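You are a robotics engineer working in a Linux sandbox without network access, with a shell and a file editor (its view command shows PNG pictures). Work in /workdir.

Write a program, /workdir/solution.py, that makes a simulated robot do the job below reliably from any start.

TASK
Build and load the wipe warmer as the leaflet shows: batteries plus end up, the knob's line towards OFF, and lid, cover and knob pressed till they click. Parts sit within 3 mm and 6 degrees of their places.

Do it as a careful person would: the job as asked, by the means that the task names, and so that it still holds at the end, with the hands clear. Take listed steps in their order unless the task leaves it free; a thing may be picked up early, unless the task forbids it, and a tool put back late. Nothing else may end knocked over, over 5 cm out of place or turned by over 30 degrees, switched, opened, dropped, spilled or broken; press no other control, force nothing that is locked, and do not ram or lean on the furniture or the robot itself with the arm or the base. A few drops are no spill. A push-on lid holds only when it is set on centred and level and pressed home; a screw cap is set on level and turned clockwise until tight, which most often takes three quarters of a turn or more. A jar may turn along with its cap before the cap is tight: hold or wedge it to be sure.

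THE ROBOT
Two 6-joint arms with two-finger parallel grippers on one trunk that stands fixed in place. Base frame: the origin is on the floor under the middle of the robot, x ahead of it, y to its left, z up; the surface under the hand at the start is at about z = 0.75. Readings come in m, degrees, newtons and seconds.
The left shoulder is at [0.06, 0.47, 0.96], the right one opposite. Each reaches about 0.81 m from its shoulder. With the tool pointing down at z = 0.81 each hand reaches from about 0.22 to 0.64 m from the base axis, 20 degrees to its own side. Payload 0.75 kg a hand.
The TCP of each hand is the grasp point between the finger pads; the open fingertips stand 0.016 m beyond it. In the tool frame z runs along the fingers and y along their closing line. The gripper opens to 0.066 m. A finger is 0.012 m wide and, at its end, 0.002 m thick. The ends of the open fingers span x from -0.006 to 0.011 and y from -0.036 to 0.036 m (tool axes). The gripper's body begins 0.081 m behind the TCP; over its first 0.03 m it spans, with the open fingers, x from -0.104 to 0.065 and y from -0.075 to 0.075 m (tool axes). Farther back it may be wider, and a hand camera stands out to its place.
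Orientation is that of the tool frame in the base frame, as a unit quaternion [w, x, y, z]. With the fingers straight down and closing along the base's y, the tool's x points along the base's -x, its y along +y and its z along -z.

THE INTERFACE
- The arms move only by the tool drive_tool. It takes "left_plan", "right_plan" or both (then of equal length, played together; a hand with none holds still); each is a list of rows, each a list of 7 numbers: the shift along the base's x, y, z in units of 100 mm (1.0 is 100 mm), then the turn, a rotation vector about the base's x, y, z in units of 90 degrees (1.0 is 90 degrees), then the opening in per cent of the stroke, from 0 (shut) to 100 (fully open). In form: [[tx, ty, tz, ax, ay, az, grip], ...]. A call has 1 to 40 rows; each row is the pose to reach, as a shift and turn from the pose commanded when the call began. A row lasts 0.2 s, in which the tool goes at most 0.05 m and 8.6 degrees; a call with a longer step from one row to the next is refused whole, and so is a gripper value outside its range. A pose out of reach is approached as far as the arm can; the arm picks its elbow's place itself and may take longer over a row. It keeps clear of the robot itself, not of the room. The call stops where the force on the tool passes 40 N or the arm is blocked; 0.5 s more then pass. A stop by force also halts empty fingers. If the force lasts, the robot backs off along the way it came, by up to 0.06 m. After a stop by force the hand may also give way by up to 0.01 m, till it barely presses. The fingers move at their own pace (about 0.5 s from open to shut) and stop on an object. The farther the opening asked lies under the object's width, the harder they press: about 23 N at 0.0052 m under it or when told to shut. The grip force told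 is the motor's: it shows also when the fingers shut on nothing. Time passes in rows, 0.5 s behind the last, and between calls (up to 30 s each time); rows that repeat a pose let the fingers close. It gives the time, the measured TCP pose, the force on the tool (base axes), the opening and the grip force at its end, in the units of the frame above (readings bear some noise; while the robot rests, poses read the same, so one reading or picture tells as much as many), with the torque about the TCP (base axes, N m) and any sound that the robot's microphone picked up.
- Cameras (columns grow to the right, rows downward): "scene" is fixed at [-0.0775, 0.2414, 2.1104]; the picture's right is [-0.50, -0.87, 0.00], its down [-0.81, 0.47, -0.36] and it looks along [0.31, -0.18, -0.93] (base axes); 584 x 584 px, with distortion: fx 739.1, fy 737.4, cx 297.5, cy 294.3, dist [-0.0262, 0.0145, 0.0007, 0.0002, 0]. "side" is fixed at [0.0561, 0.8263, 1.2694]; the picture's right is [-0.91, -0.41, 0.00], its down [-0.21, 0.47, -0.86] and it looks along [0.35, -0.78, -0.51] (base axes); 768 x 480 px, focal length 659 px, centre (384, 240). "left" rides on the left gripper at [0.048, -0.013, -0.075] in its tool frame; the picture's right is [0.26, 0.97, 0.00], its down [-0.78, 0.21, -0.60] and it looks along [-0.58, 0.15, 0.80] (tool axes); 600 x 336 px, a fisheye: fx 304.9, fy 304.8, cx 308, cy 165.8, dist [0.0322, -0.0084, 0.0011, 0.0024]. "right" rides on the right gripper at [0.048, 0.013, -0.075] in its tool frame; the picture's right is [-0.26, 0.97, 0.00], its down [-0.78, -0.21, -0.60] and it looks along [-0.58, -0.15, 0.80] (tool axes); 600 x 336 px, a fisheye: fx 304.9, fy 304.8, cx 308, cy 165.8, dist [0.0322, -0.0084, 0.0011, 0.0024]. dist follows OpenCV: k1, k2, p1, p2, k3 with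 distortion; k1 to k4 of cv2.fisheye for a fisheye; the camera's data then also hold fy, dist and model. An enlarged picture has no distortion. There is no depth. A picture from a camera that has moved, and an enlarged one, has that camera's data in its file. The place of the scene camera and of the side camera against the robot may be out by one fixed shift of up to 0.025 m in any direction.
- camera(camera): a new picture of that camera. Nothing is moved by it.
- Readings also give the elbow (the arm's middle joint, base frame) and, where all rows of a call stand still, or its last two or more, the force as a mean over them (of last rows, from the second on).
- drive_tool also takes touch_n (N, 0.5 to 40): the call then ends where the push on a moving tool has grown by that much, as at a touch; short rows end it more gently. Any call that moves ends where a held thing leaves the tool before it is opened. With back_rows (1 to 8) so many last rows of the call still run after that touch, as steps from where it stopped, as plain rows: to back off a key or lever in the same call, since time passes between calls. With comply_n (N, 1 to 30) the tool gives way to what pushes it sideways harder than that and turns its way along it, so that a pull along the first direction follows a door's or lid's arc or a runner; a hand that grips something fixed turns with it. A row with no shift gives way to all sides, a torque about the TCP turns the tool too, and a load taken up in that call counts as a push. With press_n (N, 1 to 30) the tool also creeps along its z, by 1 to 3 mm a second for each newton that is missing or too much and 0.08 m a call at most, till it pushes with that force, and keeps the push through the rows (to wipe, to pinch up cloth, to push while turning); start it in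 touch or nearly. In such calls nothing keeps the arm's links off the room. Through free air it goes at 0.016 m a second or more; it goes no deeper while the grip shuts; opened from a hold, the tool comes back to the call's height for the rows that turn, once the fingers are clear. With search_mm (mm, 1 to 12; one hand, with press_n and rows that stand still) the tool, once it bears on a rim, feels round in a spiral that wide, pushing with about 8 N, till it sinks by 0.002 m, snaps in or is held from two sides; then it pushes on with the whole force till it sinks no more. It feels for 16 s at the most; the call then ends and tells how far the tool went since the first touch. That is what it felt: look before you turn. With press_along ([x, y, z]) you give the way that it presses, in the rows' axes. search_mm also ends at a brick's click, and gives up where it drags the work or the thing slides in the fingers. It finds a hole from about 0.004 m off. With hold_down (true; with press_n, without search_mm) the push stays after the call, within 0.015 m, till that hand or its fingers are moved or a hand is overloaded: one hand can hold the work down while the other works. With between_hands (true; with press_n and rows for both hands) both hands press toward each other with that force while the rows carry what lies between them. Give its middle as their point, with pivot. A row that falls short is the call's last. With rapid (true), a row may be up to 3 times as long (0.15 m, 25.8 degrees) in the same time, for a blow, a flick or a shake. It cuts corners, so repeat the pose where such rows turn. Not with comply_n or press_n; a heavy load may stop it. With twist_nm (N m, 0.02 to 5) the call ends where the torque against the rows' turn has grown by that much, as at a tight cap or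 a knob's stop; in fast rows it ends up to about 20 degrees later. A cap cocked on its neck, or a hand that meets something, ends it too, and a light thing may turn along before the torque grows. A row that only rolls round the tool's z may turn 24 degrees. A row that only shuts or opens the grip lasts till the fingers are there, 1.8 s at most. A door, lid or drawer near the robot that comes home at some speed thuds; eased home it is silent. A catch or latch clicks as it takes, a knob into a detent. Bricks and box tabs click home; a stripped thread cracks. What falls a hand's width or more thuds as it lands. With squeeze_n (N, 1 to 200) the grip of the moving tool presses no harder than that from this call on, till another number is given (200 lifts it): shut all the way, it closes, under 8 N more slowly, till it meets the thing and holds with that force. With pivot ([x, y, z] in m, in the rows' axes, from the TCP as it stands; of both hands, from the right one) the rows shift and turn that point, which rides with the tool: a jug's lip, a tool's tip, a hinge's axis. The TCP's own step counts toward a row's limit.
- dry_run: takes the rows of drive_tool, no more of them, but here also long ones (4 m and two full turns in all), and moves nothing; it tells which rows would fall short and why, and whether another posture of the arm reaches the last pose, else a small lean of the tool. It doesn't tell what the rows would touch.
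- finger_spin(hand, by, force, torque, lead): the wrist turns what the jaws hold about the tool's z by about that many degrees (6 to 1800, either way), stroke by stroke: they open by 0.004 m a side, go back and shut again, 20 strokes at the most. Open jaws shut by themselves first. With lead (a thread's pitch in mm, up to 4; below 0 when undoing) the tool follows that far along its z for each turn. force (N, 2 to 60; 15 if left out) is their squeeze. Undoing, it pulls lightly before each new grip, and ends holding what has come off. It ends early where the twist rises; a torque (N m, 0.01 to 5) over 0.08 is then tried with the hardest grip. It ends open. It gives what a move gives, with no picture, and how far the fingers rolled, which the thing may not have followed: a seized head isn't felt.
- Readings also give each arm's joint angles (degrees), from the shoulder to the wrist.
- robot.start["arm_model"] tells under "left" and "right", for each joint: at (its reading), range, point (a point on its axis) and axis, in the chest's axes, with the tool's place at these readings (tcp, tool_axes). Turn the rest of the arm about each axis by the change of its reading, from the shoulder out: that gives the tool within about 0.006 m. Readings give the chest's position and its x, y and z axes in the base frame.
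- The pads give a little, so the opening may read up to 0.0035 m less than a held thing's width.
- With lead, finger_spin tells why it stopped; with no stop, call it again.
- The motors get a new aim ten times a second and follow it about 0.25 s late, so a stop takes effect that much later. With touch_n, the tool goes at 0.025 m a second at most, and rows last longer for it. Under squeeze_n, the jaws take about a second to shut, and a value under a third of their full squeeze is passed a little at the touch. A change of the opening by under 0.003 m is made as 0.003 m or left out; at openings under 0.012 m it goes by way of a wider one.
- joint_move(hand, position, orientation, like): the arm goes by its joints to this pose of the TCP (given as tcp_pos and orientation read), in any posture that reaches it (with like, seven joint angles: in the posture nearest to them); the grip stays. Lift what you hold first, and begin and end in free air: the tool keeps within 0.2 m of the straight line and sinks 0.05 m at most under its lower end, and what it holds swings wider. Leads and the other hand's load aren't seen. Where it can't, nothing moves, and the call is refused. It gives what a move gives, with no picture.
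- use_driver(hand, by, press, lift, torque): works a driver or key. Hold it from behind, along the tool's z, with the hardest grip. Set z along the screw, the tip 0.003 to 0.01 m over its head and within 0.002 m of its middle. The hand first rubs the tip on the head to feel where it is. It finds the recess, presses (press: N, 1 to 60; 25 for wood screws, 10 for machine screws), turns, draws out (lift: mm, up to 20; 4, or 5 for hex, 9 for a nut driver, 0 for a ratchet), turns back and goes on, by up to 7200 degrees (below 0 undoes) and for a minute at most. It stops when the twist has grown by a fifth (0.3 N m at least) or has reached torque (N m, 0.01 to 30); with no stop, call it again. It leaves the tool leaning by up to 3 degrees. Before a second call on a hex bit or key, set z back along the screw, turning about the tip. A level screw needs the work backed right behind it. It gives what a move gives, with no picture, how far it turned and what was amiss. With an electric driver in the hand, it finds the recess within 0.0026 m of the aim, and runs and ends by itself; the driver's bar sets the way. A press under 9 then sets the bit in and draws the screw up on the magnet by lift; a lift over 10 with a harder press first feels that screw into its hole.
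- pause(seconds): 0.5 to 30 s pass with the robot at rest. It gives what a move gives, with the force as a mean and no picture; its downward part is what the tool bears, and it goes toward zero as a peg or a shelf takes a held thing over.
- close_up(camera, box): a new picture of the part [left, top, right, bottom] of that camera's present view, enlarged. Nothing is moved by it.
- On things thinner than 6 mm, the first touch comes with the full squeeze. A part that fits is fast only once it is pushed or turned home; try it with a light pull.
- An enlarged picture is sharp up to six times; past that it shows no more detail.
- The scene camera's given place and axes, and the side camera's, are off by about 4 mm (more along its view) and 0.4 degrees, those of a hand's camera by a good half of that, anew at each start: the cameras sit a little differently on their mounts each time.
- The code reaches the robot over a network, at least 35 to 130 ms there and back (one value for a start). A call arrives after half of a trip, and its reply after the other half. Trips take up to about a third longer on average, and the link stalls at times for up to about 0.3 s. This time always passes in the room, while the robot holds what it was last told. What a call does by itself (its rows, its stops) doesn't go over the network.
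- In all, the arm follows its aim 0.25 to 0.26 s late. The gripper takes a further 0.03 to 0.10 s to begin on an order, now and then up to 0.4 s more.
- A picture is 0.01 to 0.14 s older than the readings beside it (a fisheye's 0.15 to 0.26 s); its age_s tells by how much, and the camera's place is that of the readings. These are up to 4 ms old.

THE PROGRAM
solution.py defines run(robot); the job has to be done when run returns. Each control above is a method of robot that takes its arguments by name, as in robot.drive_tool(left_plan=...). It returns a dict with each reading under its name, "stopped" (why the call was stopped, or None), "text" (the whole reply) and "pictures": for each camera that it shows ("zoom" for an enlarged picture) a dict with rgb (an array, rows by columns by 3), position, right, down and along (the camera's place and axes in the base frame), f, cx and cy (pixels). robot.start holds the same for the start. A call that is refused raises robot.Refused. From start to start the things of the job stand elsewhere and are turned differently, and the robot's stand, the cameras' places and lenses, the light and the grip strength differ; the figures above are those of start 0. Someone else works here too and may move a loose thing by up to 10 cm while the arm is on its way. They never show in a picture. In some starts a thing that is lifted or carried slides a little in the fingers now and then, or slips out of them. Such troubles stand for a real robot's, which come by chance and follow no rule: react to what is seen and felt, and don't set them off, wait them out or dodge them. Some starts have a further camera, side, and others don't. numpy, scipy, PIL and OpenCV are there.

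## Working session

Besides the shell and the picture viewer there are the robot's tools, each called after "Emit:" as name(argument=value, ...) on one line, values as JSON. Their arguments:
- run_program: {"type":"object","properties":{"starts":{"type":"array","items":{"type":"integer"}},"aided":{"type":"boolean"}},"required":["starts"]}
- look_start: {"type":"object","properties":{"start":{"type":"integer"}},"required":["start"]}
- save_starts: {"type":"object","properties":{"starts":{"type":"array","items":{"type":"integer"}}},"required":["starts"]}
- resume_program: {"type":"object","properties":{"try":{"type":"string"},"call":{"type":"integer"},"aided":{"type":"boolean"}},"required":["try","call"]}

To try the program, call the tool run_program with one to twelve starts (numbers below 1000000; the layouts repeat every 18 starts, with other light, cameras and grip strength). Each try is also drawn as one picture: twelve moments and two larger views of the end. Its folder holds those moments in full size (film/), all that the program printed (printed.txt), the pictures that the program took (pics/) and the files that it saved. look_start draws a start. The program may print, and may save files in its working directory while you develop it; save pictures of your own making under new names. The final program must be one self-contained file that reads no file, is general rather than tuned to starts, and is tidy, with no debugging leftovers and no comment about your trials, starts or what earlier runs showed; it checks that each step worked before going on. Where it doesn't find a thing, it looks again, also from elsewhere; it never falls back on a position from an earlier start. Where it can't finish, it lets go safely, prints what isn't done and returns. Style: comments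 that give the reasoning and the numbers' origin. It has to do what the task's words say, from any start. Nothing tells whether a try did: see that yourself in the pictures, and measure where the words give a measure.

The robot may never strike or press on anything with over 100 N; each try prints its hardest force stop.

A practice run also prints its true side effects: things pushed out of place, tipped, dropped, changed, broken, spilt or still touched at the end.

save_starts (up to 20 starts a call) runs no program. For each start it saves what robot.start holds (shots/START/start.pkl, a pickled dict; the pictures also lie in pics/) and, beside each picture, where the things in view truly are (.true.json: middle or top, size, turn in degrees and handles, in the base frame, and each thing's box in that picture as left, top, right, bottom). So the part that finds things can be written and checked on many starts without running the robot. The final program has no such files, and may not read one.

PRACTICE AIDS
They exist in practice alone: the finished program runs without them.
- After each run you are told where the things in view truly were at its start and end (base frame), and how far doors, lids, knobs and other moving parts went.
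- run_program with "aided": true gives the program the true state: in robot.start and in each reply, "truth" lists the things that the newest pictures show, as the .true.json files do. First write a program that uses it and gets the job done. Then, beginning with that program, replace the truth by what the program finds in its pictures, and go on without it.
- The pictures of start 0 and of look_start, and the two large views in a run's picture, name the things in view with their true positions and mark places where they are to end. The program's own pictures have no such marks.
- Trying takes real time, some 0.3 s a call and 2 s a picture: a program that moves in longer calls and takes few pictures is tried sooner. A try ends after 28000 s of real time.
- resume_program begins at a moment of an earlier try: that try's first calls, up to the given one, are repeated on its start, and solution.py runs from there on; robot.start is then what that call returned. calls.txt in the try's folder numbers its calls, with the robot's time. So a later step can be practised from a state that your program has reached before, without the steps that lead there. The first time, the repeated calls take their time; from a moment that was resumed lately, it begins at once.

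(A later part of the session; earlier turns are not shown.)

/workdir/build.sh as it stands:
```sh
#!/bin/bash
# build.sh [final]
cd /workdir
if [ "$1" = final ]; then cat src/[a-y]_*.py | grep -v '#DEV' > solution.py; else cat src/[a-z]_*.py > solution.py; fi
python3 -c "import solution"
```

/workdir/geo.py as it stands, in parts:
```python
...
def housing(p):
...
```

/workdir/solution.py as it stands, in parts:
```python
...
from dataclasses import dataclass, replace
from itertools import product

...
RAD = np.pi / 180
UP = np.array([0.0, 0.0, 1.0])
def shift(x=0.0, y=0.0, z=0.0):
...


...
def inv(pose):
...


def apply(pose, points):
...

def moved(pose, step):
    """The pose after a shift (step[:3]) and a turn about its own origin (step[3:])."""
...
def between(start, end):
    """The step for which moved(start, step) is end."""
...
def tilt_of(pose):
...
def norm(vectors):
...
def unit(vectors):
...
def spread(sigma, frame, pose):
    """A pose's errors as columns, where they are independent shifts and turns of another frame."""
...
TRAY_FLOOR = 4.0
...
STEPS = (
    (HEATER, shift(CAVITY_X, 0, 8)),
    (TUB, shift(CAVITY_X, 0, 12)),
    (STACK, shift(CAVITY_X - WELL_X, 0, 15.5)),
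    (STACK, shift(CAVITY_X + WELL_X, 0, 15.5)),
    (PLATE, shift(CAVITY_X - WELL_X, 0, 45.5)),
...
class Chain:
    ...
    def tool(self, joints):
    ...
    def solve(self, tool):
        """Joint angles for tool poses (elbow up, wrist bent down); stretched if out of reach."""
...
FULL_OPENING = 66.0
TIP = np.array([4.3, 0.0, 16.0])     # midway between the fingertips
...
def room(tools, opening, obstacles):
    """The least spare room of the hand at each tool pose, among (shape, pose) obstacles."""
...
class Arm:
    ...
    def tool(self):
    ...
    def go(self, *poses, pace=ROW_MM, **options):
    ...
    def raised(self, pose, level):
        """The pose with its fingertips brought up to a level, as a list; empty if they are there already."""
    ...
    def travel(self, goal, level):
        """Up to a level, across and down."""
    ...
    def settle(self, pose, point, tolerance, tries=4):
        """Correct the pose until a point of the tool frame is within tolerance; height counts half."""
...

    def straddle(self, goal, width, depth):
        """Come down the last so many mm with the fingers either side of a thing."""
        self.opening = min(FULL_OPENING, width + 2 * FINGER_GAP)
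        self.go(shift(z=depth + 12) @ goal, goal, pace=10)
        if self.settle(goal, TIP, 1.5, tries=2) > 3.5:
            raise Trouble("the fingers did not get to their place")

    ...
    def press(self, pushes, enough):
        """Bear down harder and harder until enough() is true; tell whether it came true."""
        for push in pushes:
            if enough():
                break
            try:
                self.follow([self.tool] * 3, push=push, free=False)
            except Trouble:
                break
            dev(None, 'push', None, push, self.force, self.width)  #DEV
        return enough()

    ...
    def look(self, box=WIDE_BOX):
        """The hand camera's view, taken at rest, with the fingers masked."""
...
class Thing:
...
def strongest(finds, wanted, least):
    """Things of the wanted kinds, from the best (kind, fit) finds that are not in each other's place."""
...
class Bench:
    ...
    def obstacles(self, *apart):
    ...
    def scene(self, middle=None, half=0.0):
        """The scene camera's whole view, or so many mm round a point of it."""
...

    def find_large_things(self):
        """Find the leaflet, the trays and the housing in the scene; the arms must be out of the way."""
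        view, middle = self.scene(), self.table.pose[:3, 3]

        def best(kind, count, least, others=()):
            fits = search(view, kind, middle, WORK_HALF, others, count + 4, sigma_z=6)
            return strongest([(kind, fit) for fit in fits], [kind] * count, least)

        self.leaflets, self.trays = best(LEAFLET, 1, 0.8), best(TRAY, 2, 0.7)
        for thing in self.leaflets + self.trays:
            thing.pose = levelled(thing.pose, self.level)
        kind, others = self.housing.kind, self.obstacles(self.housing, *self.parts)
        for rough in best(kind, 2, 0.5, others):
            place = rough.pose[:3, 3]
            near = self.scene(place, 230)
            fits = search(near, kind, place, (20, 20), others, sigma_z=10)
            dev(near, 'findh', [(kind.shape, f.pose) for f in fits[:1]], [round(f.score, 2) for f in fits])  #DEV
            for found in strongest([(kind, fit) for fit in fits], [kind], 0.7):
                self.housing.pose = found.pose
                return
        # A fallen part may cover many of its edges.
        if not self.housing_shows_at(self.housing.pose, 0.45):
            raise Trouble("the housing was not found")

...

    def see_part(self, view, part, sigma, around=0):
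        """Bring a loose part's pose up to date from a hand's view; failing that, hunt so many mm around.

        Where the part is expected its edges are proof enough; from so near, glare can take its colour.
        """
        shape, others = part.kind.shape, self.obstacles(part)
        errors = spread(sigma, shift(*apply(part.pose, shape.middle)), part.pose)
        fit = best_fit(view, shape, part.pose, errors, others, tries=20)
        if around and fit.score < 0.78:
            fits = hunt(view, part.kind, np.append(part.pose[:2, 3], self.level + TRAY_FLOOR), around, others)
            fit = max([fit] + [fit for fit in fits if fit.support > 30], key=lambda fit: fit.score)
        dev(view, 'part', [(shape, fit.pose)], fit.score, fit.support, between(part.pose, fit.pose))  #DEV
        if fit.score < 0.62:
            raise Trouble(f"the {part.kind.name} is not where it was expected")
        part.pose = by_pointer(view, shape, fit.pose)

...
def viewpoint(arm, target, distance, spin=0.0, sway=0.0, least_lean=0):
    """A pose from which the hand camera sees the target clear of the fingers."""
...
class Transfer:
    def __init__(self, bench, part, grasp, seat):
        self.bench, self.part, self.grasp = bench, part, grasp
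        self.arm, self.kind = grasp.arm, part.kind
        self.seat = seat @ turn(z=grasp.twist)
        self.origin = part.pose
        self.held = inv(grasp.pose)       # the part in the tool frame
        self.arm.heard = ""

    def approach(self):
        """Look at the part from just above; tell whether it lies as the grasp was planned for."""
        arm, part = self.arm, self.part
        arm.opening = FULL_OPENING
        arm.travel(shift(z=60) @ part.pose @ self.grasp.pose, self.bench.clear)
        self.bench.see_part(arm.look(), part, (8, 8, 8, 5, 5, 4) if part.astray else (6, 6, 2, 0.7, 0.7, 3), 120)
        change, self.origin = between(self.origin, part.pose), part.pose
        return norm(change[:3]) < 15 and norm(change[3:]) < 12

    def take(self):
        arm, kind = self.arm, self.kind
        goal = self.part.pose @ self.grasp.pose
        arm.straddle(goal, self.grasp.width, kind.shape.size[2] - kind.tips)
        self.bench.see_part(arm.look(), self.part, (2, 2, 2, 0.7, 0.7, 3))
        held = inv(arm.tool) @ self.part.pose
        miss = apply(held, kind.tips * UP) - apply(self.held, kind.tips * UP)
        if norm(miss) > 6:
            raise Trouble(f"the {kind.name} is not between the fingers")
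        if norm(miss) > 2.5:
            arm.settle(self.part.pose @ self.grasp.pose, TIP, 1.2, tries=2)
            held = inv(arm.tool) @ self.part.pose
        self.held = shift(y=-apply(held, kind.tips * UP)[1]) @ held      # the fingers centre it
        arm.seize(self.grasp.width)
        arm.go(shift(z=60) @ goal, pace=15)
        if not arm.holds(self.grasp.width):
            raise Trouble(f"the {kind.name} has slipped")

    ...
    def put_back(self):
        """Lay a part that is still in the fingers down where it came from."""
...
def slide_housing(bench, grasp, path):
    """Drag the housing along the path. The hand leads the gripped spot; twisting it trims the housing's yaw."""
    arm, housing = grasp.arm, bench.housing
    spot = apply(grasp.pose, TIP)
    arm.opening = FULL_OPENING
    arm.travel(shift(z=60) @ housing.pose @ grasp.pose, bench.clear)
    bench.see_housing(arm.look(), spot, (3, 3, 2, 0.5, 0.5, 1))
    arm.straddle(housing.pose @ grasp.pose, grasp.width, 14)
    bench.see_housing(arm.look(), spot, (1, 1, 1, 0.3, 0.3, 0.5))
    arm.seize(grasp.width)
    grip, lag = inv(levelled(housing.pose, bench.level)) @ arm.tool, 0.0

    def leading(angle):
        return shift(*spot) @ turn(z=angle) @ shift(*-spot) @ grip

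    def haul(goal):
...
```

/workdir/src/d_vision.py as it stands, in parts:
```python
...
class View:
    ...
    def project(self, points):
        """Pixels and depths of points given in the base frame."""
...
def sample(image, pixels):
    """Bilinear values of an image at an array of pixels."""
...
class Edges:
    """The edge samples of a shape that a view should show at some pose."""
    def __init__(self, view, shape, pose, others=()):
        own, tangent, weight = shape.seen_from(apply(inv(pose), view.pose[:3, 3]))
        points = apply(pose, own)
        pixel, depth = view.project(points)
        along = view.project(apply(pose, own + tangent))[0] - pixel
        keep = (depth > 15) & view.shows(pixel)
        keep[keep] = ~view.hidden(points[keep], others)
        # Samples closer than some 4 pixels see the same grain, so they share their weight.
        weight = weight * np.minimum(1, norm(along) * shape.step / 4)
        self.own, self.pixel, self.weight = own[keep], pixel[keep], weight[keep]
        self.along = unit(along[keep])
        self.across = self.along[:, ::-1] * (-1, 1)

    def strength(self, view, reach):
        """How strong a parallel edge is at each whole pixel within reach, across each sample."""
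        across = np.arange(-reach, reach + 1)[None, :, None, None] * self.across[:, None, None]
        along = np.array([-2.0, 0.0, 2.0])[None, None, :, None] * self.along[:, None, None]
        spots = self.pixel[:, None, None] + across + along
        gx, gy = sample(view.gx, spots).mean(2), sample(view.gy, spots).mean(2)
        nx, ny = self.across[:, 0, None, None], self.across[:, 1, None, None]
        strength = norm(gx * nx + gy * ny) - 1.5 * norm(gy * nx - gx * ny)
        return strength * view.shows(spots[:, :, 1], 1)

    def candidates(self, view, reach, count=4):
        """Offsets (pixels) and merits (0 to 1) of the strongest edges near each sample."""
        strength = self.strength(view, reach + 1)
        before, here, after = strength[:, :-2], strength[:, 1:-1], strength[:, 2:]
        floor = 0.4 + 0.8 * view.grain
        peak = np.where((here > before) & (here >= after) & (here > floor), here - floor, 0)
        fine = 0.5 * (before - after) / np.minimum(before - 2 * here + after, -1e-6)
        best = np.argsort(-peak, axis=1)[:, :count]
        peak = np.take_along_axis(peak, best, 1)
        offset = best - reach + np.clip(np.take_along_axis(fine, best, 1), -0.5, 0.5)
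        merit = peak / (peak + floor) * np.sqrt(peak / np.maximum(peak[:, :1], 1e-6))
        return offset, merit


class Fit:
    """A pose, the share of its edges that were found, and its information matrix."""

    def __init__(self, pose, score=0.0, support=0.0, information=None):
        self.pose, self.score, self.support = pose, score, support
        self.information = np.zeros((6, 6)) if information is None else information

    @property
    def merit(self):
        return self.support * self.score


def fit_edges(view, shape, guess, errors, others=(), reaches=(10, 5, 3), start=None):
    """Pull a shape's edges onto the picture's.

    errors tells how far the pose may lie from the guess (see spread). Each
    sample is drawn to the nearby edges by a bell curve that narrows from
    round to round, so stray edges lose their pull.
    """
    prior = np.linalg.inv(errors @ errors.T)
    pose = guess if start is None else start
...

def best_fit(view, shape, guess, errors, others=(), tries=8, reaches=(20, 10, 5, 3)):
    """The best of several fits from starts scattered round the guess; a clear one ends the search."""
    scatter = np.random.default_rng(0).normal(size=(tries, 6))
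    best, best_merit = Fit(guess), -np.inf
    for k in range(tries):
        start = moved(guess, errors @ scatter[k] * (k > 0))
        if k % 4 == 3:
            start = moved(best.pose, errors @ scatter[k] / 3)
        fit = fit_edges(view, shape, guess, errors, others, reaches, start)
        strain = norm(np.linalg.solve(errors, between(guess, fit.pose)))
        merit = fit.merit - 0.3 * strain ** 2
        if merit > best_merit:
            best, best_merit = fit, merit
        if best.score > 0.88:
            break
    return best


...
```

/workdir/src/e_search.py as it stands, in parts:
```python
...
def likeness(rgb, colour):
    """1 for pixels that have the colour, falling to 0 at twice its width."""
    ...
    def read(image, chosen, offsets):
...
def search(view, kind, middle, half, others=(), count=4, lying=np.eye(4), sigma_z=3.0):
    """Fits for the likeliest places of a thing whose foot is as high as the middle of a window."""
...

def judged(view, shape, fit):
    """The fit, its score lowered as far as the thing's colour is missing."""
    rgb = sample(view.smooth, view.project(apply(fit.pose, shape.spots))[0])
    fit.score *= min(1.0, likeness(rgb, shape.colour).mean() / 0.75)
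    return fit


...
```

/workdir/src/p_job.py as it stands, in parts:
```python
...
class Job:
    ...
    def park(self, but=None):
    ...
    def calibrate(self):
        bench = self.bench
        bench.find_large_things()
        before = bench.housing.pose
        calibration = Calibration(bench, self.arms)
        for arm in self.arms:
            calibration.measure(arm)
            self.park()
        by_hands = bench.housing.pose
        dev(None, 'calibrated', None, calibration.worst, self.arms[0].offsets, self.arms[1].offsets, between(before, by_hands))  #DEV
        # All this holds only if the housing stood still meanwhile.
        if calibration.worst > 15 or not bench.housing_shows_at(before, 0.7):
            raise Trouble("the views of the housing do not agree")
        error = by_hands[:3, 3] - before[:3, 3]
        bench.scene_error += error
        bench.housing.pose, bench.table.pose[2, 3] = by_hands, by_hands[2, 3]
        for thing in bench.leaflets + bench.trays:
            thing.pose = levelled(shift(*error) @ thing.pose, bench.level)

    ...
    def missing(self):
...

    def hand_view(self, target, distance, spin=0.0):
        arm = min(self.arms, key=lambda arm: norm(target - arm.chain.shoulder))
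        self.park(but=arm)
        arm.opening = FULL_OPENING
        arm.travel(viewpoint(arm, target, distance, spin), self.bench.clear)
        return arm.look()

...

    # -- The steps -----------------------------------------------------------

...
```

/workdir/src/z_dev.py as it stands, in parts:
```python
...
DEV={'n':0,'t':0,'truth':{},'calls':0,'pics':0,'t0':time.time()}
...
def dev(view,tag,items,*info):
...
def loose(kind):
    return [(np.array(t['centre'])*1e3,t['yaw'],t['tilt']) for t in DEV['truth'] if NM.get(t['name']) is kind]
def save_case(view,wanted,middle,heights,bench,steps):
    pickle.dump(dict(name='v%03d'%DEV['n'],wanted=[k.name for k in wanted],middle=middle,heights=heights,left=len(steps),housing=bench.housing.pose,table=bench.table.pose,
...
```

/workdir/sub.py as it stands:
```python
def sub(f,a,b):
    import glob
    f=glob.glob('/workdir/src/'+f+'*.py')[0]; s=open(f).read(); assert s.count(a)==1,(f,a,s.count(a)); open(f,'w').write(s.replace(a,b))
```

```bash
cd /workdir && grep -E "=====|PRINT|DROPPED|loose|hunt| part |sits|held" runs/016_start107/log.txt | sed 's/array//g' | cut -c1-200 | sed -n '/===== press plate/,/===== lid/p'
```

```text
c197 494s ===== press plate right 1.67 10.00 44
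c200 510s v071 part 0.96 206.66 [ 3.6 -0.5 -1.9 0.5 -0.6 0. ]
c203 514s v072 part 0.89 171.32 [-0.4 -0.7 0.8 -0. 0.2 0. ]
DROPPED at row 21 of 23
PRINT Press plate, attempt 1: injected drop
c215 535s loose [(([ 425., -354., 761.]), -79.0, 0), (([336., 69., 809.]), -78.0, 11)]
c217 558s v074 hunt [(0.82, ([337.1, 54.4, 830. ]), 1), (0.81, ([333.8, 67.2, 806. ]), 8), (0.75, ([328.9, 53.6, 828.3]), 2)]
c220 577s v075 hunt [(0.57, ([585.1, 243.9, 768.7]), 1), (0.55, ([514.6, 592.1, 770.2]), 3), (0.46, ([530.9, 594.4, 754.1]), 9)]
c223 589s v076 hunt []
c224 589s v077 hunt []
c225 589s v078 hunt []
c226 589s v079 hunt [(0.45, ([550.4, 504.3, 747.2]), 5), (0.43, ([542.8, 544.3, 746.7]), 1), (0.39, ([545.9, 525.7, 746.4]), 1)]
c227 589s v080 hunt []
c228 589s v081 hunt [(0.55, ([ 779.1, -437.3, 744.7]), 11), (0.53, ([ 804. , -425.8, 747.1]), 2), (0.48, ([ 787.5, -429.4, 746.4]), 13)]
c229 589s v082 hunt []
c230 589s v083 hunt [(0.92, ([331.1, 68.7, 818.6]), 8), (0.9, ([327.4, 68.9, 832.4]), 5), (0.83, ([332.5, 69.8, 810.5]), 2)]
c230 589s ===== press plate left 0.18 0.00 44
c233 622s v084 part 0.78 160.28 [ 6.1 5. -3.1 3.3 3.2 1.3]
c235 626s v085 part 0.71 139.11 [ 0.2 1.9 -1.7 1.6 -0.8 -0.1]
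PRINT Press plate, attempt 2: the fingers closed to 0.0 mm, not to 44.0
c246 641s loose [(([ 425., -354., 761.]), -79.0, 0), (([336., 69., 809.]), -78.0, 11)]
c248 664s v087 hunt [(0.83, ([333.5, 67.6, 805.4]), 8), (0.82, ([336.8, 54.4, 829.9]), 2), (0.74, ([328.6, 53.5, 828.4]), 3)]
c251 682s v088 hunt [(0.56, ([514.2, 592.1, 769.8]), 3), (0.52, ([583.2, 243.7, 769.9]), 1), (0.48, ([534.4, 580.9, 752.5]), 9)]
c254 695s v089 hunt []
c255 695s v090 hunt []
c256 695s v091 hunt []
c257 695s v092 hunt [(0.47, ([549.7, 506.5, 748.4]), 6), (0.42, ([545. , 532.2, 745.9]), 2), (0.39, ([546.5, 522.2, 746.6]), 1)]
c258 695s v093 hunt []
c259 695s v094 hunt [(0.53, ([ 804.1, -425.8, 746.9]), 2), (0.43, ([ 806.5, -433.5, 746.8]), 4), (0.4, ([ 790.3, -432.3, 747.6]), 5)]
c260 695s v095 hunt []
c261 695s v096 hunt [(0.91, ([327.5, 68.9, 832.2]), 5), (0.9, ([330.8, 68.9, 819.9]), 5), (0.84, ([332.4, 69.8, 810.7]), 2)]
c261 695s ===== press plate left 0.36 5.00 44
c264 728s v097 part 0.81 159.82 [ 9.3 5.8 -16.6 3.4 0.2 1.5]
c264 728s ===== press plate left 0.35 5.00 44
c266 733s v098 part 0.79 161.33 [ 0.6 0.1 -0.9 0.3 0. -0. ]
c268 736s v099 part 0.64 114.05 [-0.1 0.2 -4.9 1.5 -0.3 -0.1]
PRINT Press plate, attempt 3: the fingers closed to 0.0 mm, not to 44.0
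c278 750s loose [(([ 425., -354., 761.]), -79.0, 0), (([338., 69., 808.]), -78.0, 11)]
c280 772s v101 hunt [(0.85, ([338. , 69.3, 800.7]), 15), (0.81, ([339. , 56.9, 824.5]), 3), (0.78, ([340.6, 59.2, 820.4]), 5)]
c283 790s v102 hunt [(0.54, ([585.1, 241.6, 768.6]), 3), (0.53, ([516.1, 594. , 768.2]), 3), (0.5, ([576.2, 248.4, 773.8]), 7)]
c286 802s v103 hunt []
c287 802s v104 hunt []
c288 802s v105 hunt []
c289 802s v106 hunt [(0.45, ([550.3, 505.1, 747.6]), 6), (0.43, ([542.5, 544. , 747.6]), 1), (0.38, ([545.7, 526.4, 746.6]), 1)]
c290 802s v107 hunt []
c291 802s v108 hunt [(0.53, ([ 804. , -425.9, 746.9]), 2), (0.44, ([ 806.7, -433.2, 745. ]), 5), (0.43, ([ 786.4, -430.7, 745.1]), 6)]
c292 802s v109 hunt []
c293 802s v110 hunt [(0.92, ([328.6, 69. , 829.5]), 4), (0.92, ([328.4, 68.9, 830.4]), 5), (0.92, ([334.6, 68.8, 811.3]), 3)]
c293 802s ===== press plate left 0.59 5.00 22
c296 836s v111 part 0.83 166.64 [-1.5 -1.3 -1.7 1.7 1.2 1.3]
c298 839s v112 part 0.70 131.35 [-0.9 -0.1 -2.9 1.5 -0.7 -0.4]
PRINT Press plate, attempt 4: the fingers closed to 0.0 mm, not to 22.0
c307 852s loose [(([ 425., -354., 761.]), -79.0, 0), (([339., 64., 803.]), -79.0, 0)]
c309 876s v114 hunt [(0.9, ([339.4, 64.7, 795.8]), 1), (0.65, ([351.8, -2.5, 808.5]), 3), (0.6, ([326.1, 61.5, 808.6]), 13)]
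c309 876s ===== press plate left 0.34 5.00 44
c312 898s v115 part 0.97 136.74 [-0.7 0.7 -4.9 -0.2 2.8 -0.1]
c314 901s v116 part 0.89 110.51 [-0.1 0.2 0.7 -0.1 -0.4 -0.1]
c318 907s v117 held 0.89 143.02 [ 0.6 0.7 -1.1 -1.2 -0.4 -0.3] 43.40
c320 909s v119 held 0.95 150.87 [ 0.2 -0.1 -0.5 -0. 0.4 0. ] 43.40
c329 922s v122 sits 0.96 93.38 [ 2. 0.5 -0.9 0.1 1. 0.2] T[-73. 2. 46. 0. 0.]
c329 922s ===== press plate right 0.27 0.00 22
c332 936s v123 part 0.94 195.11 [ 3.2 0.2 -0.3 -0.5 -0.6 0.3]
c334 939s v124 part 0.90 170.37 [-0.4 -0.5 0.2 0.4 -0.1 -0.2]
DROPPED at row 7 of 20
PRINT Press plate, attempt 1: injected drop
c346 956s loose [(([ 409., -279., 774.]), -79.0, 32), (([340., 67., 803.]), -79.0, 0)]
c348 980s v126 hunt [(0.81, ([337.5, 59.2, 810.6]), 7), (0.72, ([ 522.2, -155.8, 746.8]), 9), (0.69, ([ 542. , -151. , 748.3]), 12)]
c351 1003s v127 hunt [(0.6, ([584.8, 243.6, 768.6]), 1), (0.57, ([514.9, 592.9, 769. ]), 3), (0.54, ([575.1, 249.1, 773.5]), 8)]
c354 1016s v128 hunt [(0.8, ([ 412.1, -279.6, 761.6]), 12), (0.8, ([ 412.2, -279.6, 762.4]), 12), (0.8, ([ 412.1, -279.5, 761.9]), 12)]
c355 1016s v129 hunt [(0.61, ([ 522.2, -160.4, 744.9]), 5), (0.56, ([ 542.6, -155.3, 745.8]), 7)]
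c356 1016s v130 hunt [(0.68, ([ 394. , -289.7, 744.8]), 4), (0.59, ([ 421.3, -284.2, 747. ]), 4), (0.58, ([ 407.7, -291.4, 746. ]), 3)]
c357 1016s v131 hunt [(0.47, ([200.3, 258.1, 747.3]), 5), (0.46, ([550.4, 504.9, 747.4]), 7), (0.43, ([542.7, 544.9, 746.7]), 1)]
c358 1016s v132 hunt [(0.71, ([ 542.2, -155.4, 746.2]), 8), (0.68, ([ 521.4, -158.9, 745.2]), 7), (0.44, ([ 730.9, -210.3, 747.6]), 8)]
c359 1016s v133 hunt [(0.71, ([ 786.6, -439.3, 745.2]), 3), (0.69, ([ 781.6, -421.6, 746.4]), 5), (0.66, ([ 786.3, -432.5, 748.9]), 2)]
c360 1016s v134 hunt [(0.47, ([590.9, 483.1, 748.7]), 11), (0.28, ([718.1, 350.8, 746.3]), 1), (0.28, ([700.6, 346.6, 746.4]), 0)]
c361 1016s v135 hunt [(0.91, ([335.7, 68.4, 808.9]), 1), (0.86, ([330.8, 67.9, 811.5]), 4), (0.69, ([322.2, 65.3, 815.8]), 5)]
c361 1016s ===== press plate left 0.20 0.00 44
c364 1064s v136 part 0.88 146.50 [ 2. 3.5 -6.4 -1.5 -2.2 0.5]
c366 1067s v137 part 0.79 106.05 [ 2.2 1.3 -4.1 -0.1 -0.4 0.3]
c371 1075s v138 held 0.82 134.44 [-4.7 0.2 4.5 1.7 -1.6 0.4] 43.40
c373 1077s v140 held 0.83 136.43 [ 0.4 -0.2 1.1 0. 2.9 0.2] 43.40
c383 1092s v143 sits 0.99 68.27 [-0.2 -0.5 -2.3 0.5 0.1 0.5] T[-2.2 -0.6 46. 0. 0. ]
c383 1092s ===== lid right 0.38 5.00 12
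```

```bash
cd /workdir && cp -r src bak/src_016 && python3 - <<'E'
from sub import sub
import re,glob
# ---- multi-view fitting
sub('d_','''        self.own, self.pixel, self.weight = own[keep], pixel[keep], weight[keep]
''','''        self.view, self.own, self.pixel, self.weight = view, own[keep], pixel[keep], weight[keep]
''')
sub('d_','''    def strength(self, view, reach):
        """How strong a parallel edge is at each whole pixel within reach, across each sample."""
''','''    def strength(self, reach):
        """How strong a parallel edge is at each whole pixel within reach, across each sample."""
        view = self.view
''')
sub('d_','''    def candidates(self, view, reach, count=4):''','''    def candidates(self, reach, count=4):''')
sub('d_','self.strength(view, reach + 1)','self.strength(reach + 1)')
sub('d_','floor = 0.4 + 0.8 * view.grain','floor = 0.4 + 0.8 * self.view.grain')
sub('d_','''        return offset, merit

''','''        return offset, merit

    def pull(self, pose, offset, merit, width):
        """Normal equations for a step of the pose towards these candidates, and the weight that found one."""
        view, points = self.view, apply(pose, self.own)
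        pixel, depth = view.project(points)
        miss = offset - ((pixel - self.pixel) * self.across).sum(1)[:, None]
        pull = merit * np.exp(-0.5 * (miss / width) ** 2)
        total = pull.sum(1)
        miss = (pull * miss).sum(1) / np.maximum(total, 1e-9)
        weight = self.weight * total / (total + 0.25) / (1.5 * width) ** 2
        lean = ((pixel - view.centre) * self.across).sum(1)
        slope = np.column_stack([self.across * view.f, -lean]) / depth[:, None] @ view.pose[:3, :3].T
        jacobian = np.hstack([slope, np.cross(points - pose[:3, 3], slope) * RAD])
        return (jacobian.T @ (weight[:, None] * jacobian), jacobian.T @ (weight * miss),
                float(self.weight @ np.minimum(1, total / 0.4)))

''')
s=open('src/d_vision.py').read()
a=s.index('def fit_edges'); b=s.index('def best_fit')
s=s[:a]+'''def fit_edges(views, shape, guess, errors, others=(), reaches=(10, 5, 3), start=None):
    """Pull a shape's edges onto those in the pictures.

    errors tells how far the pose may lie from the guess (see spread). Each
    sample is drawn to the nearby edges by a bell curve that narrows from
    round to round, so stray edges lose their pull.
    """
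    prior = np.linalg.inv(errors @ errors.T)
    pose = guess if start is None else start
    for reach in reaches:
        seen = [edges for edges in (Edges(view, shape, pose, others) for view in views) if len(edges.own) >= 8]
        if not seen:
            return Fit(pose)
        candidates = [edges.candidates(reach) for edges in seen]
        for width in np.geomspace(0.6 * reach, max(0.9, 0.25 * reach), 5):
            pulls = [edges.pull(pose, *near, width) for edges, near in zip(seen, candidates)]
            information, wanted, support = map(sum, zip(*pulls))
            pose = moved(pose, np.linalg.solve(information + prior, wanted + prior @ between(pose, guess)))
    return Fit(pose, support / sum(edges.weight.sum() for edges in seen), support, information)


'''+s[b:]
open('src/d_vision.py','w').write(s)
for f in glob.glob('src/*.py'):
    s=open(f).read()
    s=re.sub(r'(?<!def )\b(fit_edges|best_fit|judged)\((view|bare),',r'\1([\2],',s)
    open(f,'w').write(s)
sub('d_','def best_fit(view,','def best_fit(views,')
sub('d_','fit = fit_edges([view], shape, guess, errors, others, reaches, start)','fit = fit_edges(views, shape, guess, errors, others, reaches, start)')
s=open('src/e_search.py').read()
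a=s.index('def judged')
s=s[:a]+'''def judged(views, shape, fit):
    """The fit, its score lowered as far as no view shows the thing's colour."""
    colour = max(likeness(sample(view.smooth, view.project(apply(fit.pose, shape.spots))[0]), shape.colour).mean()
                 for view in views)
    fit.score *= min(1.0, colour / 0.75)
    return fit


def hunt(views, kind, middle, half, others):
    """Like search, for a part that was moved or has fallen, and so may lie askew or on something.

    One view tells distance and tilt poorly. So what each shows is slid along
    its line of sight and tilted until it suits all of them.
    """
    shape, fits = kind.shape, []
    roughs = [(view, rough) for view, height, lying in product(views, (4, 24, 44, 64), (np.eye(4),) + kind.toppled)
              for rough in search(view, kind, middle + height * UP, (half, half), others, 3, lying)]
    for view, rough in sorted(roughs, key=lambda find: -find[1].score)[:16]:
        centre = apply(rough.pose, shape.middle)
        errors = spread((3, 3, 0, 14, 14, 6), shift(*centre), rough.pose)
        errors[:3, 2] = 14 * unit(centre - view.pose[:3, 3])
        fits.append(judged(views, shape, best_fit(views, shape, rough.pose, errors, others, 24, (16, 8, 5, 3))))
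    return fits
'''
open('src/e_search.py','w').write(s)

# ---- bench
sub('j_','''    def see_part(self, view, part, sigma, around=0):
        """Bring a loose part's pose up to date from a hand's view; failing that, hunt so many mm around.
''','''    def see_part(self, view, part, sigma):
        """Bring a loose part's pose up to date from a hand's view.
''')
sub('j_','''        if around and fit.score < 0.78:
            fits = hunt(view, part.kind, np.append(part.pose[:2, 3], self.level + TRAY_FLOOR), around, others)
            fit = max([fit] + [fit for fit in fits if fit.support > 30], key=lambda fit: fit.score)
''','')
sub('j_','''    def find_large_things(self):
        """Find the leaflet, the trays and the housing in the scene; the arms must be out of the way."""''','''    def find_large_things(self, sigma_z):
        """Find the leaflet, the trays and the housing in the scene; the arms must be out of the way."""''')
sub('j_','count + 4, sigma_z=6)','count + 4, sigma_z=0.6 * sigma_z)')
sub('j_','others, sigma_z=10)','others, sigma_z=sigma_z)')
sub('p_','''        bench.find_large_things()
        before''','''        bench.find_large_things(sigma_z=10)
        before''')
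sub('p_','''            bench.find_large_things()
        if attempt or not bench.parts:
            self.find_parts()''','''            bench.find_large_things(sigma_z=1.5)
        if attempt or kind in self.missing():
            self.find_parts(distrust=attempt > 0)''')
s=open('src/p_job.py').read()
a=s.index('    def hand_view'); b=s.index('    # -- The steps')
s=s[:a]+'''    def hand_views(self, place):
        """Views of a place from three sides, by the nearer hand."""
        bench = self.bench
        target = np.append(place[:2], bench.level + 35)
        arm = min(self.arms, key=lambda arm: norm(target - arm.chain.shoulder))
        self.park(but=arm)
        arm.opening, views = FULL_OPENING, []
        for sway in (-22, 0, 22):
            pose = viewpoint(arm, target, 220, sway=sway)
            pose = (arm.raised(pose, bench.clear + 20) or [pose])[0]
            if room(pose, FULL_OPENING, bench.obstacles()) > 15:
                arm.travel(pose, bench.clear + 20)
                views.append(arm.look())
        return views

    def likely_places(self, kind):
        """Where a missing part may be: where it was lost, in the housing, on the trays, or anywhere."""
        bench = self.bench
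        if self.transfer:
            yield self.transfer.last_place
        yield from (thing.pose[:3, 3] for thing in [bench.housing] + bench.trays)
        self.park()
        fits = []
        for x, y in product((-130, 150), (0, -380, 380)):
            middle = bench.table.pose[:3, 3] + (x, y, 0)
            view = bench.scene(middle, 260)
            for lying in (np.eye(4),) + kind.toppled:
                fits += search(view, kind, middle, (220, 220), bench.obstacles(), 3, lying)
        yield from (thing.pose[:3, 3] for thing in strongest([(kind, fit) for fit in fits], [kind] * 4, 0.4))

    def find_parts(self, distrust):
        """Find the parts on the trays. After a failure those that are due may lie askew, so they are hunted for."""
        bench, kind = self.bench, self.steps[0][0]
        bench.parts = []
        wanted, finds = self.missing(), []
        self.park()
        for tray in bench.trays:
            finds += bench.find_parts(bench.scene(tray.pose[:3, 3], 230), tray.pose[:3, 3], wanted)
        found = strongest(finds, wanted, 0.72)
        bench.parts = [part for part in found if not (distrust and part.kind is kind)]
        dev(None, 'found', None, [k.name for k in self.missing()], min((f.score for k, f in finds if any(f.pose is p.pose for p in bench.parts)), default=0), len(bench.trays), len(bench.leaflets))  #DEV
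        dev(None, 'loose', None, loose(self.steps[0][0]))  #DEV
        if kind in self.missing():
            leads = [part.pose[:3, 3] for part in found if part not in bench.parts]
            bench.parts += [replace(part, astray=True) for part in self.hunt_for(kind, leads)]

    def hunt_for(self, kind, leads):
        """Look at place after place, until the missing parts of this kind show beyond doubt."""
        bench, finds = self.bench, []
        wanted = [kind] * self.missing().count(kind)
        known = bench.parts + [Thing(done, bench.housing.pose @ seat) for done, seat in STEPS[:-len(self.steps)]]
        for place in chain(leads, self.likely_places(kind)):
            views, middle = self.hand_views(place), np.append(place[:2], bench.level)
            mark = len(finds)  #DEV
            finds += [(kind, fit) for fit in hunt(views, kind, middle, 150, bench.obstacles())
                      if not any(map(Thing(kind, fit.pose).coincides, known))]
            save_case(views, kind, middle, bench, self.steps, finds[mark:])  #DEV
            if len(strongest(finds, wanted, 0.8)) == len(wanted):
                break
        return strongest(finds, wanted, 0.65)

'''+s[b:]
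open('src/p_job.py','w').write(s)
sub('a_','from itertools import product','from itertools import chain, product')

# ---- transfer
sub('m_','''        self.origin = part.pose
''','''        self.origin = part.pose
        self.last_place = part.pose[:3, 3]
''')
sub('m_','''    def approach(self):
''','''    def above(self, height):
        """The tool so far up from its grasp, in a direction that passes the gripped faces of a tilted part too."""
        closing = self.part.pose[:3, :3] @ unit(self.grasp.pose[:3, 1] * (1, 1, 0))
        return shift(*height * unit(UP - closing[2] * closing)) @ self.part.pose @ self.grasp.pose

    def approach(self):
''')
sub('m_','''        arm.travel(shift(z=60) @ part.pose @ self.grasp.pose, self.bench.clear)
        self.bench.see_part(arm.look(), part, (8, 8, 8, 5, 5, 4) if part.astray else (6, 6, 2, 0.7, 0.7, 3), 120)''','''        arm.travel(self.above(60), self.bench.clear)
        self.bench.see_part(arm.look(), part, (4, 4, 2, 2, 2, 3) if part.astray else (6, 6, 2, 0.7, 0.7, 3))''')
sub('m_','''        goal = self.part.pose @ self.grasp.pose
        arm.straddle(goal, self.grasp.width, kind.shape.size[2] - kind.tips)''','''        goal = self.above(0)
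        arm.straddle(self.above(kind.shape.size[2] - kind.tips + 12), goal, self.grasp.width)''')
sub('m_','arm.settle(self.part.pose @ self.grasp.pose, TIP','arm.settle(self.above(0), TIP')
sub('m_','arm.straddle(housing.pose @ grasp.pose, grasp.width, 14)','arm.straddle(shift(z=26) @ housing.pose @ grasp.pose, housing.pose @ grasp.pose, grasp.width)')
sub('i_','''    def straddle(self, goal, width, depth):
        """Come down the last so many mm with the fingers either side of a thing."""''','''    def straddle(self, above, goal, width):
        """Come down the last stretch with the fingers either side of a thing."""''')
sub('i_','self.go(shift(z=depth + 12) @ goal, goal, pace=10)','self.go(above, goal, pace=10)')
sub('m_','''        except Trouble:
            self.put_back()''','''        except Trouble:
            self.last_place = self.arm.tool[:3, 3]
            self.put_back()''')
s=open('src/z_dev.py').read()
a=s.index('def save_case')
s=s[:a]+'''def save_case(views,kind,middle,bench,steps,finds):
    top=sorted(finds,key=lambda f:-f[1].score)[:3]; names=[]
    for i,view in enumerate(views):
        dev(view,'hunt',[(k.shape,f.pose) for k,f in top[:1]],*([middle[:2],[(round(f.score,2),round(f.support),apply(f.pose,k.shape.middle),round(tilt_of(f.pose))) for k,f in top]] if i==0 else [])); names.append('v%03d'%DEV['n'])
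    pickle.dump(dict(names=names,kind=kind.name,middle=middle,left=len(steps),housing=bench.housing.pose,table=bench.table.pose,
        things=[(t.kind.name,t.pose) for t in bench.leaflets+bench.trays+bench.parts],truth=DEV['truth']),open('cases.pkl','ab'))
'''
open('src/z_dev.py','w').write(s)
E
./build.sh && grep -n "chain" solution.py | grep -v "\.chain" | head; python3 mont.py tmp/m.png 3 0.6 runs/016_start105/v026_*.jpg runs/016_start93/v014_*.jpg runs/016_start95/v031_*.jpg runs/016_start106/v081_*.jpg runs/016_start106/v084_*.jpg runs/016_start107/v128_*.jpg
```

```text
3:from itertools import chain, product
1899:        for place in chain(leads, self.likely_places(kind)):
```

View /workdir/tmp/m.png

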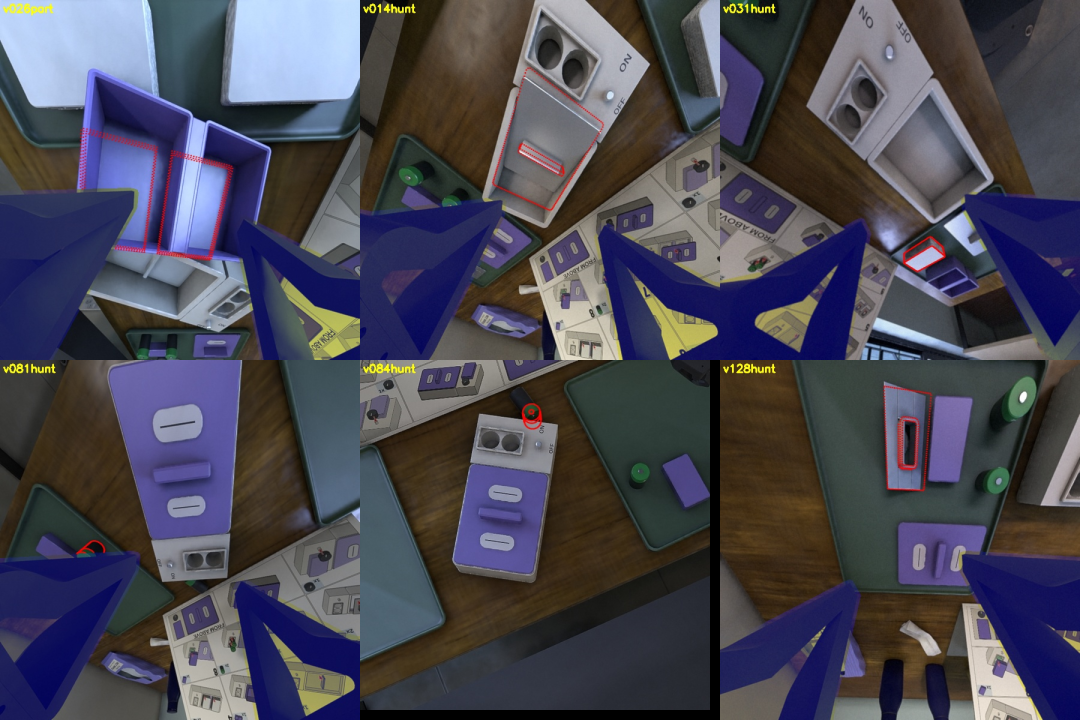

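Emit:
run_program(starts=[103,105,93,95,107], aided=true)

```text
start 103: the program ran to its end; ended at 1632 s after 424 calls; force stops 0; side effects: none; picture: runs/017_start103/film.png
truly, at the start (base frame, m): warmer housing middle [0.404, -0.032, 0.788], turned -94.0 degrees; heater plate middle [0.401, 0.319, 0.767], turned -95.0 degrees; twin tub middle [0.54, 0.305, 0.776], turned -95.0 degrees; wipe stack middle [0.389, 0.187, 0.769], turned -95.0 degrees; press plate middle [0.303, -0.428, 0.761], turned -98.0 degrees; wipe stack middle [0.528, 0.174, 0.769], turned -95.0 degrees; press plate middle [0.442, -0.447, 0.761], turned -98.0 degrees; battery middle [0.295, -0.237, 0.779], turned -98.0 degrees; battery middle [0.359, -0.246, 0.779], turned -98.0 degrees; warmer lid middle [0.463, -0.313, 0.77], turned -98.0 degrees; battery cover middle [0.316, -0.302, 0.764], turned -98.0 degrees; heat knob middle [0.307, -0.365, 0.763], turned -98.0 degrees; parts tray middle [0.385, -0.35, 0.757], turned -98.0 degrees; parts tray middle [0.466, 0.262, 0.757], turned -95.0 degrees; wipe warmer leaflet middle [0.686, -0.06, 0.883], turned -95.0 degrees; wet wipe middle [0.683, -0.347, 0.759], its own corners [[0.696, -0.329, 0.756], [0.733, -0.31, 0.753], [0.63, -0.389, 0.772], [0.637, -0.402, 0.75]], 27% lying open
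truly, at the end (base frame, m): warmer housing middle [0.404, -0.032, 0.788], turned -94.0 degrees; heater plate middle [0.407, 0.006, 0.771], turned -94.0 degrees; twin tub middle [0.407, 0.007, 0.784], turned -94.0 degrees; wipe stack middle [0.411, 0.042, 0.781], turned -94.0 degrees; press plate middle [0.367, -0.26, 0.761], turned 39.0 degrees; wipe stack middle [0.404, -0.027, 0.781], turned -94.0 degrees; press plate middle [0.411, 0.043, 0.803], turned -94.0 degrees; battery middle [0.295, -0.237, 0.779], turned -98.0 degrees; battery middle [0.38, -0.168, 0.776], turned 60.0 degrees; warmer lid middle [0.465, -0.313, 0.774], turned -99.0 degrees; battery cover middle [0.316, -0.302, 0.764], turned -98.0 degrees; heat knob middle [0.307, -0.365, 0.763], turned -98.0 degrees
truly, parts that move: navy bottle lid turns from 0 (shut) to 150 (open) degrees: -0 at the start, -0 to -0 on the way, -0 at the end; yellow bottle lid turns from 0 (shut) to 150 (open) degrees: -0 at the start, -0 to -0 on the way, -0 at the end
Heater plate, attempt 1: injected drop
Twin tub, attempt 1: injected drop
Wipe stack, attempt 1: injected drop
Press plate, attempt 1: injected drop
Press plate, attempt 2: the press plate is not where it was expected
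Press plate, attempt 3: the press plate is not where it was expected
Press plate, attempt 4: the press plate is not where it was expected
Press plate, attempt 5: the press plate is not where it was expected
Not done, these are not in: press plate, lid, battery, battery, battery cover, knob

start 105: the program ran to its end; ended at 1392 s after 469 calls; force stops 0; side effects: none; picture: runs/017_start105/film.png
truly, at the start (base frame, m): warmer housing middle [0.374, 0.023, 0.788], turned -38.0 degrees; heater plate middle [0.356, 0.365, 0.767], turned -95.0 degrees; twin tub middle [0.495, 0.353, 0.776], turned -95.0 degrees; wipe stack middle [0.344, 0.233, 0.769], turned -95.0 degrees; press plate middle [0.267, -0.413, 0.761], turned -97.0 degrees; wipe stack middle [0.484, 0.221, 0.769], turned -95.0 degrees; press plate middle [0.405, -0.431, 0.761], turned -97.0 degrees; battery middle [0.256, -0.222, 0.779], turned -97.0 degrees; battery middle [0.321, -0.23, 0.779], turned -97.0 degrees; warmer lid middle [0.425, -0.296, 0.77], turned -97.0 degrees; battery cover middle [0.278, -0.287, 0.764], turned -97.0 degrees; heat knob middle [0.27, -0.35, 0.763], turned -97.0 degrees; parts tray middle [0.347, -0.335, 0.757], turned -97.0 degrees; parts tray middle [0.421, 0.309, 0.757], turned -95.0 degrees; wipe warmer leaflet middle [0.646, -0.023, 0.883], turned -95.0 degrees
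truly, at the end (base frame, m): warmer housing middle [0.355, -0.017, 0.788], turned -62.0 degrees; heater plate middle [0.338, 0.017, 0.771], turned 118.0 degrees; twin tub middle [0.337, 0.017, 0.784], turned 118.0 degrees; wipe stack middle [0.352, -0.013, 0.781], turned 118.0 degrees; press plate middle [0.354, -0.013, 0.803], turned 118.0 degrees; wipe stack middle [0.32, 0.047, 0.781], turned 118.0 degrees; press plate middle [0.321, 0.048, 0.803], turned -62.0 degrees; battery middle [0.396, -0.08, 0.803], turned -111.0 degrees; battery middle [0.417, -0.186, 0.763], turned 58.0 degrees; warmer lid middle [0.337, 0.017, 0.824], turned -62.0 degrees; battery cover middle [0.278, -0.287, 0.764], turned -97.0 degrees; heat knob middle [0.27, -0.35, 0.763], turned -97.0 degrees
truly, parts that move: yellow bottle lid turns from 0 (shut) to 150 (open) degrees: -0 at the start, -0 to -0 on the way, -0 at the end; navy bottle lid turns from 0 (shut) to 150 (open) degrees: -0 at the start, -0 to -0 on the way, -0 at the end; cream bottle lid turns from 0 (shut) to 150 (open) degrees: -0 at the start, -0 to -0 on the way, -0 at the end
Heater plate, attempt 1: injected drop
Wipe stack, attempt 1: injected drop
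Wipe stack, attempt 1: stopped in row 8 (left hand): the held thing left the tool; the commanded pose is now the measured one
Press plate, attempt 1: injected drop
Battery, attempt 1: injected drop
Battery, attempt 1: neither arm can bring the battery to its place
Battery, attempt 2: neither arm can bring the battery to its place
Battery, attempt 3: neither arm can bring the battery to its place
Battery, attempt 4: neither arm can bring the battery to its place
Battery, attempt 5: neither arm can bring the battery to its place
Not done, these are not in: battery, battery cover, knob

start 93: the program ran to its end; ended at 659 s after 196 calls; force stops 0; side effects: none; picture: runs/017_start93/film.png
truly, at the start (base frame, m): warmer housing middle [0.374, 0.049, 0.788], turned 114.0 degrees; heater plate middle [0.264, 0.38, 0.767], turned -83.0 degrees; twin tub middle [0.403, 0.396, 0.776], turned -83.0 degrees; wipe stack middle [0.279, 0.249, 0.769], turned -83.0 degrees; press plate middle [0.334, -0.327, 0.761], turned -84.0 degrees; wipe stack middle [0.418, 0.265, 0.769], turned -83.0 degrees; press plate middle [0.473, -0.311, 0.761], turned -84.0 degrees; battery middle [0.278, -0.144, 0.779], turned -84.0 degrees; battery middle [0.343, -0.137, 0.779], turned -84.0 degrees; warmer lid middle [0.46, -0.176, 0.77], turned -84.0 degrees; battery cover middle [0.315, -0.202, 0.764], turned -84.0 degrees; heat knob middle [0.322, -0.265, 0.763], turned -84.0 degrees; parts tray middle [0.394, -0.231, 0.757], turned -84.0 degrees; wipe warmer leaflet middle [0.622, 0.069, 0.883], turned -83.0 degrees; parts tray middle [0.339, 0.339, 0.757], turned -83.0 degrees; wet wipe middle [0.678, -0.212, 0.759], its own corners [[0.688, -0.192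, 0.756], [0.72, -0.165, 0.753], [0.635, -0.264, 0.772], [0.645, -0.275, 0.75]], 27% lying open
truly, at the end (base frame, m): warmer housing middle [0.309, 0.044, 0.788], turned 131.0 degrees; heater plate middle [0.334, 0.015, 0.771], turned -49.0 degrees; twin tub middle [0.334, 0.015, 0.784], turned -49.0 degrees; wipe stack middle [0.358, -0.012, 0.781], turned 131.0 degrees; press plate middle [0.334, -0.327, 0.761], turned -84.0 degrees; wipe stack middle [0.405, 0.093, 0.776], turned -168.0 degrees; press plate middle [0.473, -0.311, 0.761], turned -84.0 degrees; battery middle [0.278, -0.144, 0.779], turned -84.0 degrees; battery middle [0.343, -0.137, 0.779], turned -84.0 degrees; warmer lid middle [0.46, -0.176, 0.77], turned -84.0 degrees; battery cover middle [0.315, -0.202, 0.764], turned -84.0 degrees; heat knob middle [0.322, -0.265, 0.763], turned -84.0 degrees
truly, parts that move: yellow bottle lid turns from 0 (shut) to 150 (open) degrees: -0 at the start, -0 to -0 on the way, -0 at the end
Wipe stack, attempt 1: injected drop
Wipe stack, attempt 1: neither arm can bring the wipe stack to its place
Wipe stack, attempt 2: neither arm can bring the wipe stack to its place
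Wipe stack, attempt 3: neither arm can bring the wipe stack to its place
Wipe stack, attempt 4: neither arm can bring the wipe stack to its place
Wipe stack, attempt 5: neither arm can bring the wipe stack to its place
Not done, these are not in: wipe stack, press plate, press plate, lid, battery, battery, battery cover, knob

start 95: the program ran to its end; ended at 1639 s after 433 calls; force stops 0; side effects: none; picture: runs/017_start95/film.png
truly, at the start (base frame, m): warmer housing middle [0.482, -0.053, 0.788], turned -69.0 degrees; heater plate middle [0.454, 0.295, 0.767], turned -100.0 degrees; twin tub middle [0.592, 0.272, 0.776], turned -100.0 degrees; wipe stack middle [0.432, 0.165, 0.769], turned -100.0 degrees; press plate middle [0.328, -0.411, 0.761], turned -100.0 degrees; wipe stack middle [0.57, 0.141, 0.769], turned -100.0 degrees; press plate middle [0.466, -0.434, 0.761], turned -100.0 degrees; battery middle [0.325, -0.22, 0.779], turned -100.0 degrees; battery middle [0.389, -0.231, 0.779], turned -100.0 degrees; warmer lid middle [0.491, -0.301, 0.77], turned -100.0 degrees; battery cover middle [0.344, -0.286, 0.764], turned -100.0 degrees; heat knob middle [0.334, -0.348, 0.763], turned -100.0 degrees; parts tray middle [0.412, -0.336, 0.757], turned -100.0 degrees; parts tray middle [0.515, 0.234, 0.757], turned -100.0 degrees
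truly, at the end (base frame, m): warmer housing middle [0.389, -0.036, 0.788], turned -99.0 degrees; heater plate middle [0.394, 0.002, 0.771], turned -99.0 degrees; twin tub middle [0.394, 0.002, 0.784], turned -99.0 degrees; wipe stack middle [0.399, 0.036, 0.781], turned -98.0 degrees; press plate middle [0.328, -0.411, 0.761], turned -100.0 degrees; wipe stack middle [0.388, -0.031, 0.781], turned -99.0 degrees; press plate middle [0.446, -0.411, 0.761], turned 71.0 degrees; battery middle [0.325, -0.22, 0.779], turned -100.0 degrees; battery middle [0.389, -0.231, 0.779], turned -100.0 degrees; warmer lid middle [0.491, -0.298, 0.77], turned -99.0 degrees; battery cover middle [0.344, -0.286, 0.764], turned -100.0 degrees; heat knob middle [0.334, -0.348, 0.763], turned -100.0 degrees
truly, parts that move: cream bottle lid turns from 0 (shut) to 150 (open) degrees: -0 at the start, -0 to -0 on the way, -0 at the end; navy bottle lid turns from 0 (shut) to 150 (open) degrees: -0 at the start, -0 to -0 on the way, -0 at the end
Heater plate, attempt 1: injected drop
Press plate, attempt 1: injected drop
Press plate, attempt 2: the press plate is not where it was expected
Press plate, attempt 3: the press plate is not where it was expected
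Press plate, attempt 4: the press plate is not where it was expected
Press plate, attempt 5: the press plate is not where it was expected
Not done, these are not in: press plate, press plate, lid, battery, battery, battery cover, knob

start 107: the program ran to its end; ended at 1255 s after 520 calls; force stops 0; side effects: none; picture: runs/017_start107/film.png
truly, at the start (base frame, m): warmer housing middle [0.41, 0.1, 0.788], turned -78.0 degrees; heater plate middle [0.314, 0.409, 0.767], turned -80.0 degrees; twin tub middle [0.452, 0.432, 0.776], turned -80.0 degrees; wipe stack middle [0.337, 0.278, 0.769], turned -80.0 degrees; press plate middle [0.425, -0.354, 0.761], turned -79.0 degrees; wipe stack middle [0.475, 0.302, 0.769], turned -80.0 degrees; press plate middle [0.563, -0.328, 0.761], turned -79.0 degrees; battery middle [0.356, -0.176, 0.779], turned -79.0 degrees; battery middle [0.42, -0.164, 0.779], turned -79.0 degrees; warmer lid middle [0.54, -0.194, 0.77], turned -79.0 degrees; battery cover middle [0.397, -0.231, 0.764], turned -79.0 degrees; heat knob middle [0.409, -0.293, 0.763], turned -79.0 degrees; parts tray middle [0.478, -0.254, 0.757], turned -79.0 degrees; parts tray middle [0.392, 0.371, 0.757], turned -80.0 degrees; wipe warmer leaflet middle [0.689, 0.118, 0.883], turned -80.0 degrees; yellow bottle lid middle [0.817, 0.197, 0.907], turned to -0.0 degrees (shut 0.0, open 150.0)
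truly, at the end (base frame, m): warmer housing middle [0.348, -0.013, 0.788], turned -78.0 degrees; heater plate middle [0.341, 0.024, 0.771], turned -78.0 degrees; twin tub middle [0.341, 0.024, 0.784], turned -78.0 degrees; wipe stack middle [0.348, -0.009, 0.781], turned -78.0 degrees; press plate middle [0.348, -0.011, 0.803], turned -78.0 degrees; wipe stack middle [0.334, 0.059, 0.781], turned -78.0 degrees; press plate middle [0.334, 0.059, 0.803], turned -78.0 degrees; battery middle [0.369, -0.085, 0.803], turned -83.0 degrees; battery middle [0.398, -0.08, 0.803], turned -70.0 degrees; warmer lid middle [0.34, 0.024, 0.824], turned -78.0 degrees; battery cover middle [0.383, -0.083, 0.824], turned -78.0 degrees; heat knob middle [0.329, -0.094, 0.823], turned -78.0 degrees
truly, parts that move: yellow bottle lid turns from 0 (shut) to 150 (open) degrees: -0 at the start, -0 to -0 on the way, -0 at the end; navy bottle lid turns from 0 (shut) to 150 (open) degrees: -0 at the start, -0 to -0 on the way, -0 at the end
Heater plate, attempt 1: injected drop
Twin tub, attempt 1: stopped in row 8 (left hand): the held thing left the tool; the commanded pose is now the measured one
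Wipe stack, attempt 1: injected drop
Press plate, attempt 1: stopped in row 6 (right hand): the held thing left the tool; the commanded pose is now the measured one
Press plate, attempt 2: injected drop
Lid, attempt 1: injected drop
Battery, attempt 1: injected drop
The wipe warmer is built and loaded.
```

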